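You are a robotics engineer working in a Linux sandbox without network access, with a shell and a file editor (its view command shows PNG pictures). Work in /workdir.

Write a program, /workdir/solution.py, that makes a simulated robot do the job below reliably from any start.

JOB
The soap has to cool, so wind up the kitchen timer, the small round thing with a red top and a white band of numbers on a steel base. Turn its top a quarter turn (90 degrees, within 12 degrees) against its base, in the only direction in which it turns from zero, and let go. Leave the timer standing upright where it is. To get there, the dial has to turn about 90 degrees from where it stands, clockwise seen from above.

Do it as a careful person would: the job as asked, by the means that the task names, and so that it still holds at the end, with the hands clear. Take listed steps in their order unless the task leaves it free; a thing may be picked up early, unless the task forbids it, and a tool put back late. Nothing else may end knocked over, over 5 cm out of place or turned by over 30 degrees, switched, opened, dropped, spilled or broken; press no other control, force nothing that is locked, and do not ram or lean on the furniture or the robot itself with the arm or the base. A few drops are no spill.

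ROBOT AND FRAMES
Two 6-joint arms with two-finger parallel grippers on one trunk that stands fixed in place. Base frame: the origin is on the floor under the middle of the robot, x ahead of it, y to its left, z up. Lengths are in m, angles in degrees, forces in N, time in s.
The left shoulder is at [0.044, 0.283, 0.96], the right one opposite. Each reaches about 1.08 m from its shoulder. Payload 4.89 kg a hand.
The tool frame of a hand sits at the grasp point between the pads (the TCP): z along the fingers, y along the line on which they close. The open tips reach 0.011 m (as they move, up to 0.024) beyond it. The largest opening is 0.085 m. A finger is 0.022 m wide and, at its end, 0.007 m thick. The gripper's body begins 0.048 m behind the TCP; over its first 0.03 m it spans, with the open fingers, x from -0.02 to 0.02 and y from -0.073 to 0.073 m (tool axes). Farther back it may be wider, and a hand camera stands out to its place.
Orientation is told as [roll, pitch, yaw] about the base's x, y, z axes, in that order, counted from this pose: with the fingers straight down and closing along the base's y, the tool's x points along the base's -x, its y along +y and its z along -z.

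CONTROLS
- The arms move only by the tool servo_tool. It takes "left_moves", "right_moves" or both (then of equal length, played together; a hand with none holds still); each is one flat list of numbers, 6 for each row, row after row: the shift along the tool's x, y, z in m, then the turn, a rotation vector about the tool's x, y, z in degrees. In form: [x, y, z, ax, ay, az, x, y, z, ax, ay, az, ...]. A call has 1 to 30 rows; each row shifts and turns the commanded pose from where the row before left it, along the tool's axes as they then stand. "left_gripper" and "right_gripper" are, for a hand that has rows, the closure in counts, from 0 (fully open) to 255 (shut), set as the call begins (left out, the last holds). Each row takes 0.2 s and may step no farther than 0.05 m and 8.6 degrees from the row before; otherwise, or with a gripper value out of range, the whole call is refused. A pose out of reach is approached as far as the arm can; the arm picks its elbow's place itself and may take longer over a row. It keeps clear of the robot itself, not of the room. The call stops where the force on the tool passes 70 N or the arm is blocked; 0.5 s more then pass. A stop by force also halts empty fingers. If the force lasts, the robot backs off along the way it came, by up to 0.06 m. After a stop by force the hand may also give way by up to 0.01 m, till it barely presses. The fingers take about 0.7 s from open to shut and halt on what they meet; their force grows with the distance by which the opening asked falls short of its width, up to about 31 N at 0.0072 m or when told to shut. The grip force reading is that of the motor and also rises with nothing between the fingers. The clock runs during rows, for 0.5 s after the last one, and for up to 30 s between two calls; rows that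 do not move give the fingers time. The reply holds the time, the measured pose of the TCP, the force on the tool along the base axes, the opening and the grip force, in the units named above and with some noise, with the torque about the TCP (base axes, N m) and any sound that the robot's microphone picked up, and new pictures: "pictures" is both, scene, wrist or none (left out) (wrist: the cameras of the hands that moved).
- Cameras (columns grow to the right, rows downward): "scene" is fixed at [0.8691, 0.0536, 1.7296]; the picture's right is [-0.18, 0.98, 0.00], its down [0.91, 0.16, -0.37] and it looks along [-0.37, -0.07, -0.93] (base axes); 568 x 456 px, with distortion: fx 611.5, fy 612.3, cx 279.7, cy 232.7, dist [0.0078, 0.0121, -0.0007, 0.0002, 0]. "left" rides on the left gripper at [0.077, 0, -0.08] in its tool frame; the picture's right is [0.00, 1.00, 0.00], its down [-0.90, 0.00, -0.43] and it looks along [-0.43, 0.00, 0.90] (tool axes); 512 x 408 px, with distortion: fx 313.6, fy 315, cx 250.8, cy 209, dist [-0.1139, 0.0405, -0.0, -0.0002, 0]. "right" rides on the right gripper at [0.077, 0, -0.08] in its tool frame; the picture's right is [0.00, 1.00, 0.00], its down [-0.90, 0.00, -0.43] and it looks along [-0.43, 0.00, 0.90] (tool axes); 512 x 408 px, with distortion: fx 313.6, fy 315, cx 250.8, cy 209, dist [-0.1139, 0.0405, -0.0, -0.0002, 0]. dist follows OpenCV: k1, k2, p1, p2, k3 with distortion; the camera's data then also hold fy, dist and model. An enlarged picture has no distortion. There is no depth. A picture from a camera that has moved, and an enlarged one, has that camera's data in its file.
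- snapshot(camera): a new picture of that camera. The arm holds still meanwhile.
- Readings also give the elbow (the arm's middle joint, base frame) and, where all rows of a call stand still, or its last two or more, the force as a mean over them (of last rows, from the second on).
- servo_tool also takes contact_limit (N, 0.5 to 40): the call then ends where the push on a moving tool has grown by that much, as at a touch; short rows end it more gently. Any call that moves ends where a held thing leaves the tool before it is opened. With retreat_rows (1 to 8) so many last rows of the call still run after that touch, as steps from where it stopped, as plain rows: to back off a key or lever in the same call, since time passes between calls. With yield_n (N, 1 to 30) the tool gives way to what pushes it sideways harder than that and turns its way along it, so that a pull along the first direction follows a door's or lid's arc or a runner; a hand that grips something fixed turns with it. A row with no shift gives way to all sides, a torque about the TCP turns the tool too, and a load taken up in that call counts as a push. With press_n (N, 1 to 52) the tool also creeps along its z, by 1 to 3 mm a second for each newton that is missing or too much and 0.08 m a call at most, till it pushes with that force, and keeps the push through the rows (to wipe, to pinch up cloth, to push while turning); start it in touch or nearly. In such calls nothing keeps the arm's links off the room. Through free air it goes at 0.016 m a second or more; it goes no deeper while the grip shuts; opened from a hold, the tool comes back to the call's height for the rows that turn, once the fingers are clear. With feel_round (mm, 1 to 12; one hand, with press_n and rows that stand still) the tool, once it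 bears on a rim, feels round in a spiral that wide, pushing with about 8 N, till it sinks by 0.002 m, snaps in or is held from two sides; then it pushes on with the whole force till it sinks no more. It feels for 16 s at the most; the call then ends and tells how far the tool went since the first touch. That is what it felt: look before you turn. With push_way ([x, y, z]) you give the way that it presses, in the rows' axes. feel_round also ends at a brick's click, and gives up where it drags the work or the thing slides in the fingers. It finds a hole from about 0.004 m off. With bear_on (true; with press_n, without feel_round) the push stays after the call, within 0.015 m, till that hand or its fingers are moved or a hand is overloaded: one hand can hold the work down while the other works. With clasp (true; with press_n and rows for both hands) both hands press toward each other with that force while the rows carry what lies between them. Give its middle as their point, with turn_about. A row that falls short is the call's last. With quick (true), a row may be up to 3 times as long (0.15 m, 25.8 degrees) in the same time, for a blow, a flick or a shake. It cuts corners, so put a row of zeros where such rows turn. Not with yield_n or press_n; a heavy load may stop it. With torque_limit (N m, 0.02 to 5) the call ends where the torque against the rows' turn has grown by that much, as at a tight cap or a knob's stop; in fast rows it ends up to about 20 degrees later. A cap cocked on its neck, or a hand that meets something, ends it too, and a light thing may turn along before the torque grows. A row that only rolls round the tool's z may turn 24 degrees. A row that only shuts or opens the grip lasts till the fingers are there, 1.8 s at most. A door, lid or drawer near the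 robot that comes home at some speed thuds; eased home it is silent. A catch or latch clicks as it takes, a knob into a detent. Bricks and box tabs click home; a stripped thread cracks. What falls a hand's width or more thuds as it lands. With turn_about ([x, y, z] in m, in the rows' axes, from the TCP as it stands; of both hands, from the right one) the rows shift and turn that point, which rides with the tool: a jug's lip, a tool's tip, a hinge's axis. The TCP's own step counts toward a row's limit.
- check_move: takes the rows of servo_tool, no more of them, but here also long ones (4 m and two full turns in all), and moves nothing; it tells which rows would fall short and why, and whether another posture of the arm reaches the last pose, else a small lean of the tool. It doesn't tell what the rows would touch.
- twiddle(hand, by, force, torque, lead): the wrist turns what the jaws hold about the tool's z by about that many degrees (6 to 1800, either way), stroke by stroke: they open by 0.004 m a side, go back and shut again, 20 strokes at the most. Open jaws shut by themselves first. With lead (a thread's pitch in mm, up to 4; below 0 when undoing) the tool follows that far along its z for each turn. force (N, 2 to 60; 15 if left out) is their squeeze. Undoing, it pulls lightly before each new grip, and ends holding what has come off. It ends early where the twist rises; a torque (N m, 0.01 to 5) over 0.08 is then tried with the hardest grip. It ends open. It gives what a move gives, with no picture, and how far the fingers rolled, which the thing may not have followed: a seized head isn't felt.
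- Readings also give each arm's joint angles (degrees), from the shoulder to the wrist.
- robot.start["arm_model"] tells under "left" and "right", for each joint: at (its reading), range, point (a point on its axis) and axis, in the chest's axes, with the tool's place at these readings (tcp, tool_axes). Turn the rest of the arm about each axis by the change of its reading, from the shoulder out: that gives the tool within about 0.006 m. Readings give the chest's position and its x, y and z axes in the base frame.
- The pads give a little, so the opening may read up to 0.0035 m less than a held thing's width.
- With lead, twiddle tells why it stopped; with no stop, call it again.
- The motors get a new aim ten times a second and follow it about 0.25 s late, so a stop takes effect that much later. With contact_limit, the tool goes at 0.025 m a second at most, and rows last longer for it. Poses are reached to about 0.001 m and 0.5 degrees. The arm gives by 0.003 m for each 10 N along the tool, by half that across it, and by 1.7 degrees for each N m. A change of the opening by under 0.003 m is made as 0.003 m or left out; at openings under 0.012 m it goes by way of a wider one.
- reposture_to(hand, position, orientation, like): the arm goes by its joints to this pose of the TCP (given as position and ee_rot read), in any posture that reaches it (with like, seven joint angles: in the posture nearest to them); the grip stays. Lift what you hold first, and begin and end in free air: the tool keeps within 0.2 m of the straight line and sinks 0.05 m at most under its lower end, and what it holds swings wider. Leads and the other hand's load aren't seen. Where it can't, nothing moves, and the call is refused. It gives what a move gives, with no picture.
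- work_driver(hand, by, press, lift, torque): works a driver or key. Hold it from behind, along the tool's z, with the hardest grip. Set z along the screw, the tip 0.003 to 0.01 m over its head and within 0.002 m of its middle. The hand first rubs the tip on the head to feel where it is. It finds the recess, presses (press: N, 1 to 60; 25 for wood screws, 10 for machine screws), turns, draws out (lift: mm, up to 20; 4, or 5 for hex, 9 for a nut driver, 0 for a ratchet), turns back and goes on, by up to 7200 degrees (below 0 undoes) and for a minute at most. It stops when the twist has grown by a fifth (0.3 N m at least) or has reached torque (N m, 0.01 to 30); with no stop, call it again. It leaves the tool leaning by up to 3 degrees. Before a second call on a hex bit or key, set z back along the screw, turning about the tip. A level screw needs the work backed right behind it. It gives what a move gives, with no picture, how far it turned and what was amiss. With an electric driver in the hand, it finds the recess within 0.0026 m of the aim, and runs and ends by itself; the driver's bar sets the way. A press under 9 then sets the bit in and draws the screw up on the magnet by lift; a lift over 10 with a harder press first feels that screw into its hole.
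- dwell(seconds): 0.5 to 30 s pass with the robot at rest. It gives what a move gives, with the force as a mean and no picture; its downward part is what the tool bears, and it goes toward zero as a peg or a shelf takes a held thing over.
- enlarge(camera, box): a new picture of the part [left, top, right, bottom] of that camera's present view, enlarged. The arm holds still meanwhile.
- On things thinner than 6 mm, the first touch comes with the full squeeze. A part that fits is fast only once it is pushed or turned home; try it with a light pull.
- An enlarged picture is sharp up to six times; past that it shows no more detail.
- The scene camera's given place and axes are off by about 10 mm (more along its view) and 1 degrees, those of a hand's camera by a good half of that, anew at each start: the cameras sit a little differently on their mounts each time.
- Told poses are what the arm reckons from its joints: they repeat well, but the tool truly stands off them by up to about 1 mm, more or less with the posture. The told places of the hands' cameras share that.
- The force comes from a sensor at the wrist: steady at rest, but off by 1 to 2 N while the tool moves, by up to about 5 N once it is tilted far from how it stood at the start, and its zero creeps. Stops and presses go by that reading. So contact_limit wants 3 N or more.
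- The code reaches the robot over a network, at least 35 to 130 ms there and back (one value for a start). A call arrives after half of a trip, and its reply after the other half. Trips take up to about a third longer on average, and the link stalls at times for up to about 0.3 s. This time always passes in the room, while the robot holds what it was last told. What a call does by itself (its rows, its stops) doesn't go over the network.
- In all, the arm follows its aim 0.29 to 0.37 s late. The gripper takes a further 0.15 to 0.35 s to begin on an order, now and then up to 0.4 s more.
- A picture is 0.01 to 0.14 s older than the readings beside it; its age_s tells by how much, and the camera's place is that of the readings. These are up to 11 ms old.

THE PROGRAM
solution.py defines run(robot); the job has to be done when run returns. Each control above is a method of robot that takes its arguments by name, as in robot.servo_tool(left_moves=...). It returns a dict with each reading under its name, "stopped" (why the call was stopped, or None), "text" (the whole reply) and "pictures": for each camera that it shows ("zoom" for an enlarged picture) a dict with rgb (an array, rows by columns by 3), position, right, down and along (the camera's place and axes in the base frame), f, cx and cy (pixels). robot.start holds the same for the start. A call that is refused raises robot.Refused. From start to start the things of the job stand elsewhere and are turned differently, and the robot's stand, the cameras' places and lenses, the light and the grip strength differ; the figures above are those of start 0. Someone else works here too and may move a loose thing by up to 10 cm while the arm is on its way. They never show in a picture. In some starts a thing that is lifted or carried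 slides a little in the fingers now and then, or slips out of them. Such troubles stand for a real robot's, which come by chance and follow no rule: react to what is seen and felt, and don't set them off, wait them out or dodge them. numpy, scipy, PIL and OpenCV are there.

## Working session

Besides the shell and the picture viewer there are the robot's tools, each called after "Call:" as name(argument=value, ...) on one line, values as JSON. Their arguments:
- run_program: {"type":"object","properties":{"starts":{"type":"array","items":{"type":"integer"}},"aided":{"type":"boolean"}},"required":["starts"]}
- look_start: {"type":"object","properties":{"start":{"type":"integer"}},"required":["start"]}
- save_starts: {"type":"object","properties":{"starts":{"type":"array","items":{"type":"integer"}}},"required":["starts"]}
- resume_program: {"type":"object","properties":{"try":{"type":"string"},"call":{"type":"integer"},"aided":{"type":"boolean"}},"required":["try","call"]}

Start 0 reads:
time_s: 0.0
left_position: [0.6133, 0.2213, 1.1191]
left_ee_rot: [0.0, 0.0, 0.0]
left_ft_force: [0.0, 0.0, 0.0]
left_ft_torque: [0.0, 0.0, 0.0]
left_finger_gap: 0.0851
left_gripper_force: 0.0
left_joint angles: [6.6, 10.9, 0.0, 81.5, 92.4, 90.0, 6.6]
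left_elbow: [0.1389, 0.404, 1.3769]
right_position: [0.5024, -0.2485, 1.1237]
right_ee_rot: [0.0, 0.0, 0.0]
right_ft_force: [0.0, 0.0, 0.0]
right_ft_torque: [0.0, 0.0, 0.0]
right_finger_gap: 0.0851
right_gripper_force: 0.0
right_joint angles: [4.8, -4.9, 0.0, 97.5, 92.6, 90.0, 4.8]
right_elbow: [0.0231, -0.4162, 1.383]
chest position: [-0.0, 0.0002, 0.96]
chest axes: [[1.0, -0.0002, 0.0], [0.0002, 1.0, 0.0], [0.0, 0.0, 1.0]]
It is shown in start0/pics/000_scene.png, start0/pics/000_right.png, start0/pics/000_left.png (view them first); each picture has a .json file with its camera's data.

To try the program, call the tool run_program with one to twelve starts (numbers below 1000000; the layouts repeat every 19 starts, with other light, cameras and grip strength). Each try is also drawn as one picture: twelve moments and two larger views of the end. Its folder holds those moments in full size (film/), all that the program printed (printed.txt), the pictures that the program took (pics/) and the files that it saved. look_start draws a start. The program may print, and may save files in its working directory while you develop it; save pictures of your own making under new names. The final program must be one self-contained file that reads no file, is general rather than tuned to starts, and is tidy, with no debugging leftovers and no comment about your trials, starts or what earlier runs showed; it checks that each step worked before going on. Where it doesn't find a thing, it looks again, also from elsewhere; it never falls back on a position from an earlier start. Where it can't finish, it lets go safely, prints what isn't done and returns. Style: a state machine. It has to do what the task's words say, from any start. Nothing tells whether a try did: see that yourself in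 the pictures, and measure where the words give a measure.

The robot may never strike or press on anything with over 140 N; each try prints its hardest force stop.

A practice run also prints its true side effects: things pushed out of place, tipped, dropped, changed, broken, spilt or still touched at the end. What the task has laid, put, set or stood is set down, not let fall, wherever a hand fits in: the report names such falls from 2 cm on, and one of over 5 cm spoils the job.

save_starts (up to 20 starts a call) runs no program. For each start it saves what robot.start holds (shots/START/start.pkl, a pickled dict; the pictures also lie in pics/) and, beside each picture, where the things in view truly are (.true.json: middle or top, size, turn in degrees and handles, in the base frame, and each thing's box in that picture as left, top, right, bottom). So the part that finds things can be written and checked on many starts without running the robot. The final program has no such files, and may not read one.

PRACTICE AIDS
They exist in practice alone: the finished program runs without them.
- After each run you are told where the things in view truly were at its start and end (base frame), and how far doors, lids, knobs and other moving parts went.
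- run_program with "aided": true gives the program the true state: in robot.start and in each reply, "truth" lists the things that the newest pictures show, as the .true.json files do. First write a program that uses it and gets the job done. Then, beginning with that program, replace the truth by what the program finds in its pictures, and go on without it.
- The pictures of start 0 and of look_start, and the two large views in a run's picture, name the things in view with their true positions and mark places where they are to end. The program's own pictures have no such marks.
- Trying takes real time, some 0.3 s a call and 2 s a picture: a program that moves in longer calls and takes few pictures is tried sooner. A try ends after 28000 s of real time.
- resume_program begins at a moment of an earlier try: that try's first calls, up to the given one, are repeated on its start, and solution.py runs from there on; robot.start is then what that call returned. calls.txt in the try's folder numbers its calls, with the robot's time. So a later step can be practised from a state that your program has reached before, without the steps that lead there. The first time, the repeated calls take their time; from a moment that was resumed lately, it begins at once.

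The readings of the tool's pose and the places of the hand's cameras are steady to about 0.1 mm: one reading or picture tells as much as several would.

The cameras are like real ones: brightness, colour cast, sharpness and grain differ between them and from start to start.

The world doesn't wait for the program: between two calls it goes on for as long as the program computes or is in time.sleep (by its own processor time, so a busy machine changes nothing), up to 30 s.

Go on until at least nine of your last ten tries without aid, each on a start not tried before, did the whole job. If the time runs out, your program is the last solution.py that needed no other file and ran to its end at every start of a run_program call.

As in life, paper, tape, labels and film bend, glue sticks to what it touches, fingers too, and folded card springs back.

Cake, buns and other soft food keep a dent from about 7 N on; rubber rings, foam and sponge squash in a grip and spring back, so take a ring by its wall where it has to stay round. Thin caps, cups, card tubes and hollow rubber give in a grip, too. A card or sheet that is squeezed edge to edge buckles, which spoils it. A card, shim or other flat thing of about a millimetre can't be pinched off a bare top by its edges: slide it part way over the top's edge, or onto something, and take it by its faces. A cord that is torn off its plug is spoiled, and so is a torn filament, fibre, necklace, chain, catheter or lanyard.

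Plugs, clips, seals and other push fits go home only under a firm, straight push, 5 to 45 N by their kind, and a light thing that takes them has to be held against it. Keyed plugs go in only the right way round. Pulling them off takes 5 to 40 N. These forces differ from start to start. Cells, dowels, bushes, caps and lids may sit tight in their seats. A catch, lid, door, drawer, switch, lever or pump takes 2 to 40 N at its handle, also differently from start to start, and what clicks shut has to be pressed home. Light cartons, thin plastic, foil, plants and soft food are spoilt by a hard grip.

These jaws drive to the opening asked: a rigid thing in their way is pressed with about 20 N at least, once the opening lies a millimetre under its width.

```bash
cd /workdir; ls -laR . | head -50; cat start0/pics/*.json; nproc; python3 -c "import cv2, scipy, numpy; print(cv2.__version__, scipy.__version__, numpy.__version__)"
```

```text
.:
total 16
drwxr-xr-x  4 agent agent 4096 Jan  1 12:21 .
drwxr-xr-x 22 root  root  4096 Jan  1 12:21 ..
drwxr-xr-x  2 agent agent 4096 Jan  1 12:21 pics
drwxr-xr-x  3 agent agent 4096 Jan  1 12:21 start0

./pics:
total 8
drwxr-xr-x 2 agent agent 4096 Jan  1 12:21 .
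drwxr-xr-x 4 agent agent 4096 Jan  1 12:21 ..

./start0:
total 12
drwxr-xr-x 3 agent agent 4096 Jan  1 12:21 .
drwxr-xr-x 4 agent agent 4096 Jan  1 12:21 ..
drwxr-xr-x 2 agent agent 4096 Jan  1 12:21 pics

./start0/pics:
total 792
drwxr-xr-x 2 agent agent   4096 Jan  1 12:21 .
drwxr-xr-x 3 agent agent   4096 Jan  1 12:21 ..
-rw-r--r-- 1 agent agent    270 Jan  1  1970 000_left.json
-rw-r--r-- 1 agent agent 244011 Jan  1  1970 000_left.png
-rw-r--r-- 1 agent agent    273 Jan  1  1970 000_right.json
-rw-r--r-- 1 agent agent 251815 Jan  1  1970 000_right.png
-rw-r--r-- 1 agent agent    275 Jan  1  1970 000_scene.json
-rw-r--r-- 1 agent agent 286794 Jan  1  1970 000_scene.png
{"position": [0.536, 0.2216, 1.1991], "right": [-0.0013, 1.0, 0.0003], "down": [0.9034, 0.001, 0.4287], "along": [0.4287, 0.0008, -0.9034], "f": 313.6, "cx": 250.8, "cy": 209.0, "fy": 315.0, "dist": [-0.1139, 0.0405, -0.0, -0.0002, 0], "model": "radial", "age_s": 0.071}{"position": [0.4257, -0.2484, 1.2031], "right": [-0.0018, 1.0, 0.0006], "down": [0.9035, 0.0013, 0.4286], "along": [0.4286, 0.0013, -0.9035], "f": 313.6, "cx": 250.8, "cy": 209.0, "fy": 315.0, "dist": [-0.1139, 0.0405, -0.0, -0.0002, 0], "model": "radial", "age_s": 0.086}{"position": [0.8691, 0.0536, 1.7296], "right": [-0.177, 0.9842, 0.0], "down": [0.9137, 0.1643, -0.3716], "along": [-0.3657, -0.0658, -0.9284], "f": 611.5, "cx": 279.7, "cy": 232.7, "fy": 612.3, "dist": [0.0078, 0.0121, -0.0007, 0.0002, 0], "model": "radial", "age_s": 0.063}2
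4.12.0 1.16.1 2.3.5
```

View /workdir/start0/pics/000_scene.png

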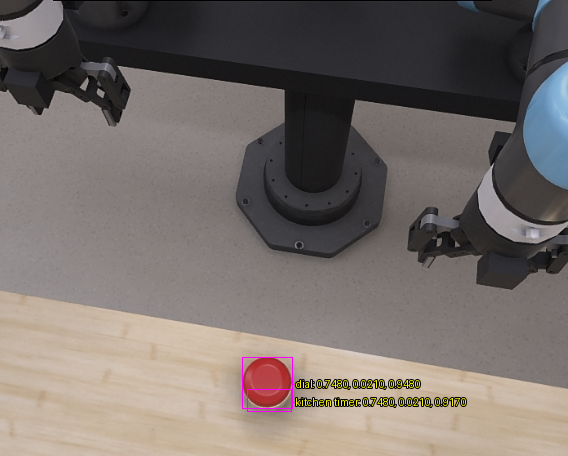

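View /workdir/start0/pics/000_right.png

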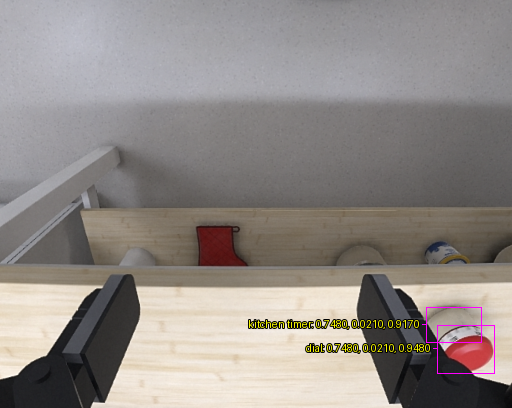

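View /workdir/start0/pics/000_left.png

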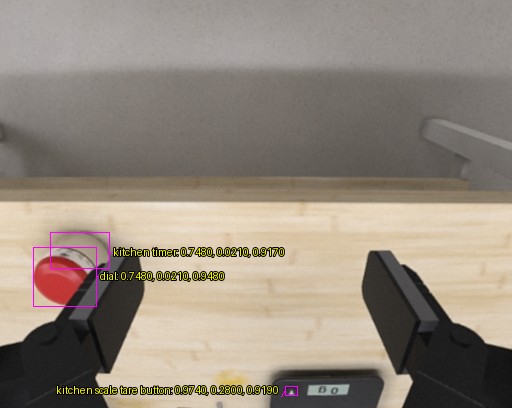

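Call:
save_starts(starts=[0,1,2,3,4,5,6,7,8,9,10,11,12,13,14,15,16,17,18])

```text
shots/0: start.pkl, pics/000_scene.true.json, pics/000_right.true.json, pics/000_left.true.json
shots/1: start.pkl, pics/000_scene.true.json, pics/000_right.true.json, pics/000_left.true.json
shots/2: start.pkl, pics/000_scene.true.json, pics/000_right.true.json, pics/000_left.true.json
shots/3: start.pkl, pics/000_scene.true.json, pics/000_right.true.json, pics/000_left.true.json
shots/4: start.pkl, pics/000_scene.true.json, pics/000_right.true.json, pics/000_left.true.json
shots/5: start.pkl, pics/000_scene.true.json, pics/000_right.true.json, pics/000_left.true.json
shots/6: start.pkl, pics/000_scene.true.json, pics/000_right.true.json, pics/000_left.true.json
shots/7: start.pkl, pics/000_scene.true.json, pics/000_right.true.json, pics/000_left.true.json
shots/8: start.pkl, pics/000_scene.true.json, pics/000_right.true.json, pics/000_left.true.json
shots/9: start.pkl, pics/000_scene.true.json, pics/000_right.true.json, pics/000_left.true.json
shots/10: start.pkl, pics/000_scene.true.json, pics/000_right.true.json, pics/000_left.true.json
shots/11: start.pkl, pics/000_scene.true.json, pics/000_right.true.json, pics/000_left.true.json
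shots/12: start.pkl, pics/000_scene.true.json, pics/000_right.true.json, pics/000_left.true.json
shots/13: start.pkl, pics/000_scene.true.json, pics/000_right.true.json, pics/000_left.true.json
shots/14: start.pkl, pics/000_scene.true.json, pics/000_right.true.json, pics/000_left.true.json
shots/15: start.pkl, pics/000_scene.true.json, pics/000_right.true.json, pics/000_left.true.json
shots/16: start.pkl, pics/000_scene.true.json, pics/000_right.true.json, pics/000_left.true.json
shots/17: start.pkl, pics/000_scene.true.json, pics/000_right.true.json, pics/000_left.true.json
shots/18: start.pkl, pics/000_scene.true.json, pics/000_right.true.json, pics/000_left.true.json
```

```bash
cd /workdir; ls shots/0 shots/0/pics; for f in shots/0/pics/*.true.json; do echo $f; cat $f; echo; done; python3 -c "
import pickle
d=pickle.load(open('shots/0/start.pkl','rb'))
for k,v in d.items():
    if k=='pictures':
        for c,p in v.items(): print(c,{a:(b if a!='rgb' else b.shape) for a,b in p.items()})
    else: print(k,repr(v))
"
```

```text
shots/0:
pics
start.pkl

shots/0/pics:
000_left.json
000_left.png
000_left.true.json
000_right.json
000_right.png
000_right.true.json
000_scene.json
000_scene.png
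000_scene.true.json
shots/0/pics/000_left.true.json
{"time_s": 0.0, "things": [{"name": "dial", "centre": [0.748, 0.021, 0.948], "moves": "turns", "axis": [0.0, 0.0, -1.0], "pivot": [0.748, 0.021, 0.939], "now": 0.0, "shut_open": [0.0, 355.0], "box": [33, 247, 96, 306]}, {"name": "kitchen timer", "centre": [0.748, 0.021, 0.917], "size": [0.062, 0.062, 0.034], "yaw": 16.0, "tilt": 0, "foot_top_z": [0.9, 0.934], "box": [50, 232, 109, 268]}, {"name": "kitchen scale tare button", "centre": [0.974, 0.28, 0.919], "handles": [[0.974, 0.28, 0.921]], "moves": "slides", "axis": [0.0, 0.0, -1.0], "now": -0.0, "shut_open": [0.0, 0.002], "box": [285, 386, 297, 395]}]}
shots/0/pics/000_right.true.json
{"time_s": 0.0, "things": [{"name": "dial", "centre": [0.748, 0.021, 0.948], "moves": "turns", "axis": [0.0, 0.0, -1.0], "pivot": [0.748, 0.021, 0.939], "now": 0.0, "shut_open": [0.0, 355.0], "box": [437, 325, 494, 373]}, {"name": "kitchen timer", "centre": [0.748, 0.021, 0.917], "size": [0.062, 0.062, 0.034], "yaw": 16.0, "tilt": 0, "foot_top_z": [0.9, 0.934], "box": [426, 307, 481, 342]}, {"name": "kitchen scale tare button", "centre": [0.974, 0.28, 0.919], "handles": [[0.974, 0.28, 0.921]], "moves": "slides", "axis": [0.0, 0.0, -1.0], "now": -0.0, "shut_open": [0.0, 0.002]}]}
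shots/0/pics/000_scene.true.json
{"time_s": 0.0, "things": [{"name": "dial", "centre": [0.748, 0.021, 0.948], "moves": "turns", "axis": [0.0, 0.0, -1.0], "pivot": [0.748, 0.021, 0.939], "now": 0.0, "shut_open": [0.0, 355.0], "box": [242, 357, 292, 408]}, {"name": "kitchen timer", "centre": [0.748, 0.021, 0.917], "size": [0.062, 0.062, 0.034], "yaw": 16.0, "tilt": 0, "foot_top_z": [0.9, 0.934], "box": [247, 389, 291, 411]}, {"name": "kitchen scale tare button", "centre": [0.974, 0.28, 0.919], "handles": [[0.974, 0.28, 0.921]], "moves": "slides", "axis": [0.0, 0.0, -1.0], "now": -0.0, "shut_open": [0.0, 0.002]}]}
stopped None
text 'time_s: 0.0\nleft_position: [0.6133, 0.2213, 1.1191]\nleft_ee_rot: [0.0, 0.0, 0.0]\nleft_ft_force: [0.0, 0.0, 0.0]\nleft_ft_torque: [0.0, 0.0, 0.0]\nleft_finger_gap: 0.0851\nleft_gripper_force: 0.0\nleft_joint angles: [6.6, 10.9, 0.0, 81.5, 92.4, 90.0, 6.6]\nleft_elbow: [0.1389, 0.404, 1.3769]\nright_position: [0.5024, -0.2485, 1.1237]\nright_ee_rot: [0.0, 0.0, 0.0]\nright_ft_force: [0.0, 0.0, 0.0]\nright_ft_torque: [0.0, 0.0, 0.0]\nright_finger_gap: 0.0851\nright_gripper_force: 0.0\nright_joint angles: [4.8, -4.9, 0.0, 97.5, 92.6, 90.0, 4.8]\nright_elbow: [0.0231, -0.4162, 1.383]\nchest position: [-0.0, 0.0002, 0.96]\nchest axes: [[1.0, -0.0002, 0.0], [0.0002, 1.0, 0.0], [0.0, 0.0, 1.0]]'
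time_s 0.0
left_position [0.6133, 0.2213, 1.1191]
left_ee_rot [0.0, 0.0, 0.0]
left_ft_force [0.0, 0.0, 0.0]
left_ft_torque [0.0, 0.0, 0.0]
left_finger_gap 0.0851
left_gripper_force 0.0
left_joint angles [6.6, 10.9, 0.0, 81.5, 92.4, 90.0, 6.6]
left_elbow [0.1389, 0.404, 1.3769]
right_position [0.5024, -0.2485, 1.1237]
right_ee_rot [0.0, 0.0, 0.0]
right_ft_force [0.0, 0.0, 0.0]
right_ft_torque [0.0, 0.0, 0.0]
right_finger_gap 0.0851
right_gripper_force 0.0
right_joint angles [4.8, -4.9, 0.0, 97.5, 92.6, 90.0, 4.8]
right_elbow [0.0231, -0.4162, 1.383]
chest position [-0.0, 0.0002, 0.96]
chest axes [[1.0, -0.0002, 0.0], [0.0002, 1.0, 0.0], [0.0, 0.0, 1.0]]
scene {'position': array([0.8691, 0.0536, 1.7296]), 'right': array([-0.177 ,  0.9842,  0.    ]), 'down': array([ 0.9137,  0.1643, -0.3716]), 'along': array([-0.3657, -0.0658, -0.9284]), 'f': 611.5, 'cx': 279.7, 'cy': 232.7, 'fy': 612.3, 'dist': array([ 0.0078,  0.0121, -0.0007,  0.0002,  0.    ]), 'model': 'radial', 'age_s': 0.063, 'rgb': (456, 568, 3)}
right {'position': array([ 0.4257, -0.2484,  1.2031]), 'right': array([-1.8e-03,  1.0e+00,  6.0e-04]), 'down': array([0.9035, 0.0013, 0.4286]), 'along': array([ 0.4286,  0.0013, -0.9035]), 'f': 313.6, 'cx': 250.8, 'cy': 209.0, 'fy': 315.0, 'dist': array([-0.1139,  0.0405, -0.    , -0.0002,  0.    ]), 'model': 'radial', 'age_s': 0.086, 'rgb': (408, 512, 3)}
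left {'position': array([0.536 , 0.2216, 1.1991]), 'right': array([-1.3e-03,  1.0e+00,  3.0e-04]), 'down': array([0.9034, 0.001 , 0.4287]), 'along': array([ 4.287e-01,  8.000e-04, -9.034e-01]), 'f': 313.6, 'cx': 250.8, 'cy': 209.0, 'fy': 315.0, 'dist': array([-0.1139,  0.0405, -0.    , -0.0002,  0.    ]), 'model': 'radial', 'age_s': 0.071, 'rgb': (408, 512, 3)}
arm_model {'left': {'at': [6.6, 10.91, 0.0, 81.46, 92.41, 90.01, 6.57], 'range': [[-170.0, 170.0], [-95.0, 112.0], [0.0, 0.0], [2.0, 164.0], [-66.0, 273.0], [-170.0, 170.0], [-175.0, 175.0]], 'point': [[0.06, 0.42, 0.0], [0.0441, 0.2829, 0.0], [0.0441, 0.2829, 0.0], [0.1391, 0.4038, 0.4173], [0.5282, 0.3588, 0.4011], [0.5136, 0.2326, 0.4011], [0.613, 0.2212, 0.3012]], 'axis': [[0.0, 0.0, -1.0], [0.1149, 0.9934, 0.0], [0.0, 0.0, 0.0], [0.1149, 0.9934, 0.0], [-0.1149, -0.9934, 0.0], [0.9934, -0.1149, 0.0007], [-0.0007, -0.0002, 1.0]], 'slides': [False, False, False, False, False, False, False], 'tcp': [0.6131, 0.2212, 0.1591], 'tool_axes': [[-1.0, 0.0004, -0.0007], [0.0004, 1.0, 0.0002], [0.0007, 0.0002, -1.0]]}, 'right': {'at': [4.79, -4.93, 0.0, 97.52, 92.61, 89.98, 4.79], 'range': [[-170.0, 170.0], [-95.0, 112.0], [0.0, 0.0], [2.0, 164.0], [-66.0, 273.0], [-170.0, 170.0], [-175.0, 175.0]], 'point': [[0.06, -0.42, 0.0], [0.0485, -0.2825, 0.0], [0.0485, -0.2825, 0.0], [0.023, -0.4161, 0.4234], [0.4133, -0.3834, 0.4057], [0.4027, -0.2568, 0.4057], [0.5023, -0.2484, 0.3057]], 'axis': [[0.0, 0.0, 1.0], [-0.0836, 0.9965, 0.0], [0.0, 0.0, 0.0], [-0.0836, 0.9965, 0.0], [0.0836, -0.9965, 0.0], [-0.9965, -0.0836, -0.0003], [0.0002, 0.0004, -1.0]], 'slides': [False, False, False, False, False, False, False], 'tcp': [0.5024, -0.2484, 0.1637], 'tool_axes': [[-1.0, -0.0001, -0.0002], [-0.0001, 1.0, 0.0004], [0.0002, 0.0004, -1.0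]]}}
```

```bash
cd /workdir; cat > summ.py <<'E'
import pickle, json, numpy as np, cv2
ims={c:[] for c in ('scene','left','right')}
for s in range(19):
    d=pickle.load(open(f'shots/{s}/start.pkl','rb'))
    things={}
    for c in ims:
        t=json.load(open(f'shots/{s}/pics/000_{c}.true.json'))
        for x in t['things']:
            things.setdefault(x['name'],x)
        im=d['pictures'][c]['rgb'][:,:,::-1].copy()
        im=cv2.resize(im,(400,320),interpolation=cv2.INTER_AREA)
        cv2.putText(im,str(s),(5,25),0,0.9,(0,255,0),2)
        ims[c].append(im)
    k=things.get('kitchen timer'); dl=things.get('dial')
    print(s,k and (k['centre'],k['size'],k['yaw'],k['foot_top_z']),dl and (dl['centre'],dl['pivot'][2],dl['now']),'L',d['left_position'],d['left_ee_rot'],'R',d['right_position'],d['chest position'],d['pictures']['scene']['position'],d['pictures']['scene']['rgb'].shape, d['pictures']['left']['rgb'].shape)
    print('    ',[(n,x['centre']) for n,x in things.items() if n not in('dial','kitchen timer')])
for c in ims:
    l=ims[c]+[np.zeros_like(ims[c][0])]
    cv2.imwrite(f'm_{c}.png',np.vstack([np.hstack(l[i*5:i*5+5]) for i in range(4)]))
E
python3 summ.py
```

```text
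0 ([0.748, 0.021, 0.917], [0.062, 0.062, 0.034], 16.0, [0.9, 0.934]) ([0.748, 0.021, 0.948], 0.939, 0.0) L [0.6133, 0.2213, 1.1191] [0.0, 0.0, 0.0] R [0.5024, -0.2485, 1.1237] [-0.0, 0.0002, 0.96] [0.8691 0.0536 1.7296] (456, 568, 3) (408, 512, 3)
     [('kitchen scale tare button', [0.974, 0.28, 0.919])]
1 ([0.732, -0.146, 0.917], [0.062, 0.062, 0.034], 96.0, [0.9, 0.934]) ([0.732, -0.146, 0.948], 0.939, 0.0) L [0.4645, 0.095, 1.187] [0.0, 0.0, 0.0] R [0.654, -0.3906, 1.0805] [0.0002, -0.0001, 0.9599] [ 0.74   -0.1305  1.7947] (456, 568, 3) (408, 512, 3)
     [('soap mould', [0.955, -0.375, 0.914])]
2 ([0.727, -0.338, 0.917], [0.062, 0.062, 0.034], 7.0, [0.9, 0.934]) ([0.727, -0.338, 0.948], 0.939, 0.0) L [0.3882, 0.0045, 1.1865] [0.0, 0.0, 0.0] R [0.4353, -0.5583, 1.1113] [0.0001, 0.0, 0.9599] [ 0.8625 -0.3441  2.1622] (456, 568, 3) (408, 512, 3)
     []
3 ([0.747, -0.178, 0.917], [0.062, 0.062, 0.034], 114.0, [0.9, 0.934]) ([0.747, -0.178, 0.948], 0.939, 0.0) L [0.4628, 0.1047, 1.1732] [0.0, 0.0, 0.0] R [0.5696, -0.3938, 1.1606] [0.0, 0.0, 0.9599] [ 0.572  -0.1858  1.8107] (456, 568, 3) (408, 512, 3)
     []
4 ([0.803, 0.017, 0.917], [0.062, 0.062, 0.034], 135.0, [0.9, 0.934]) ([0.803, 0.017, 0.948], 0.939, 0.0) L [0.5031, 0.2478, 1.1291] [-0.1, 0.1, -0.1] R [0.5149, -0.2216, 1.1786] [0.0001, -0.0001, 0.9601] [ 0.8037 -0.0949  1.7766] (456, 568, 3) (408, 512, 3)
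     []
5 ([0.739, 0.26, 0.917], [0.062, 0.062, 0.034], 99.0, [0.9, 0.934]) ([0.739, 0.26, 0.948], 0.939, 0.0) L [0.5549, 0.5465, 1.0882] [0.0, 0.0, 0.0] R [0.474, -0.0028, 1.1781] [0.0, 0.0, 0.9601] [0.8701 0.2295 1.7825] (456, 568, 3) (408, 512, 3)
     []
6 ([0.764, 0.266, 0.917], [0.062, 0.062, 0.034], 111.0, [0.9, 0.934]) ([0.764, 0.266, 0.948], 0.939, 0.0) L [0.4313, 0.4348, 1.1634] [0.0, 0.0, 0.0] R [0.3864, -0.0317, 1.1885] [-0.0001, 0.0, 0.96] [0.8304 0.1278 1.7819] (456, 568, 3) (408, 512, 3)
     []
7 ([0.737, 0.277, 0.917], [0.062, 0.062, 0.034], 111.0, [0.9, 0.934]) ([0.737, 0.277, 0.948], 0.939, 0.0) L [0.5536, 0.5378, 1.1291] [0.0, 0.0, -0.1] R [0.4742, -0.0136, 1.099] [-0.0, 0.0001, 0.9599] [0.7655 0.268  1.7978] (456, 568, 3) (408, 512, 3)
     []
8 ([0.681, -0.212, 0.917], [0.062, 0.062, 0.034], -143.0, [0.9, 0.934]) ([0.681, -0.212, 0.948], 0.939, 0.0) L [0.4735, 0.0254, 1.1646] [0.1, -0.1, -0.1] R [0.524, -0.5137, 1.0817] [0.0, -0.0001, 0.96] [ 0.8313 -0.1753  1.751 ] (456, 568, 3) (408, 512, 3)
     []
9 ([0.82, 0.217, 0.917], [0.062, 0.062, 0.034], -68.0, [0.9, 0.934]) ([0.82, 0.217, 0.948], 0.939, 0.0) L [0.616, 0.3851, 1.1233] [0.0, 0.0, 0.0] R [0.5586, -0.046, 1.0826] [0.0001, 0.0, 0.9597] [0.7622 0.0832 1.7515] (456, 568, 3) (408, 512, 3)
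     [('kitchen scale tare button', [0.924, 0.28, 0.919])]
10 ([0.744, 0.094, 0.917], [0.062, 0.062, 0.034], -101.0, [0.9, 0.934]) ([0.744, 0.094, 0.948], 0.939, 0.0) L [0.6078, 0.4321, 1.1186] [0.0, -0.1, 0.1] R [0.6259, -0.1709, 1.0913] [0.0001, 0.0, 0.9601] [0.2923 0.1401 2.1133] (456, 568, 3) (408, 512, 3)
     [('kitchen scale tare button', [0.974, 0.28, 0.919])]
11 ([0.786, 0.148, 0.917], [0.062, 0.062, 0.034], 112.0, [0.9, 0.934]) ([0.786, 0.148, 0.948], 0.939, 0.0) L [0.488, 0.2766, 1.1898] [0.1, 0.0, 0.1] R [0.5513, -0.1014, 1.1088] [0.0002, 0.0001, 0.9601] [0.7095 0.0653 1.7717] (456, 568, 3) (408, 512, 3)
     []
12 None ([0.911, 0.039, 0.948], 0.939, 0.0) L [0.4986, 0.2555, 1.1784] [0.0, 0.0, 0.0] R [0.5364, -0.1635, 1.142] [0.0001, -0.0, 0.9599] [0.8549 0.0649 1.8052] (456, 568, 3) (408, 512, 3)
     []
13 ([0.825, -0.091, 0.917], [0.062, 0.062, 0.034], -162.0, [0.9, 0.934]) ([0.825, -0.091, 0.948], 0.939, 0.0) L [0.4643, 0.0975, 1.1622] [0.0, 0.0, 0.0] R [0.5022, -0.3247, 1.0832] [-0.0001, 0.0001, 0.96] [ 0.7551 -0.0766  1.7909] (456, 568, 3) (408, 512, 3)
     []
14 None ([0.878, -0.081, 0.948], 0.939, 0.0) L [0.5325, 0.1734, 1.0926] [-0.1, 0.0, -0.2] R [0.5873, -0.3521, 1.1406] [0.0001, -0.0001, 0.96] [ 0.895  -0.218   1.7882] (456, 568, 3) (408, 512, 3)
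     []
15 ([0.819, 0.086, 0.917], [0.062, 0.062, 0.034], -26.0, [0.9, 0.934]) ([0.819, 0.086, 0.948], 0.939, 0.0) L [0.4918, 0.2682, 1.1187] [0.0, 0.1, 0.0] R [0.5398, -0.1503, 1.116] [0.0001, 0.0001, 0.9601] [0.796  0.1313 1.7601] (456, 568, 3) (408, 512, 3)
     []
16 None ([0.861, 0.16, 0.948], 0.939, 0.0) L [0.5033, 0.3342, 1.1391] [0.0, 0.0, 0.0] R [0.5396, -0.1517, 1.1549] [-0.0001, -0.0, 0.96] [0.7556 0.1856 1.808 ] (456, 568, 3) (408, 512, 3)
     []
17 ([0.721, -0.191, 0.917], [0.062, 0.062, 0.034], 113.0, [0.9, 0.934]) ([0.721, -0.191, 0.948], 0.939, 0.0) L [0.5546, 0.0803, 1.0941] [0.0, 0.0, 0.0] R [0.5375, -0.3569, 1.1421] [0.0, 0.0001, 0.96] [ 0.7526 -0.1373  1.7287] (456, 568, 3) (408, 512, 3)
     []
18 None ([0.9, -0.096, 0.948], 0.939, 0.0) L [0.4614, 0.1066, 1.1649] [0.0, -0.1, -0.2] R [0.5084, -0.3324, 1.1102] [-0.0001, -0.0001, 0.9602] [ 0.8197 -0.1824  1.8159] (456, 568, 3) (408, 512, 3)
     []
```

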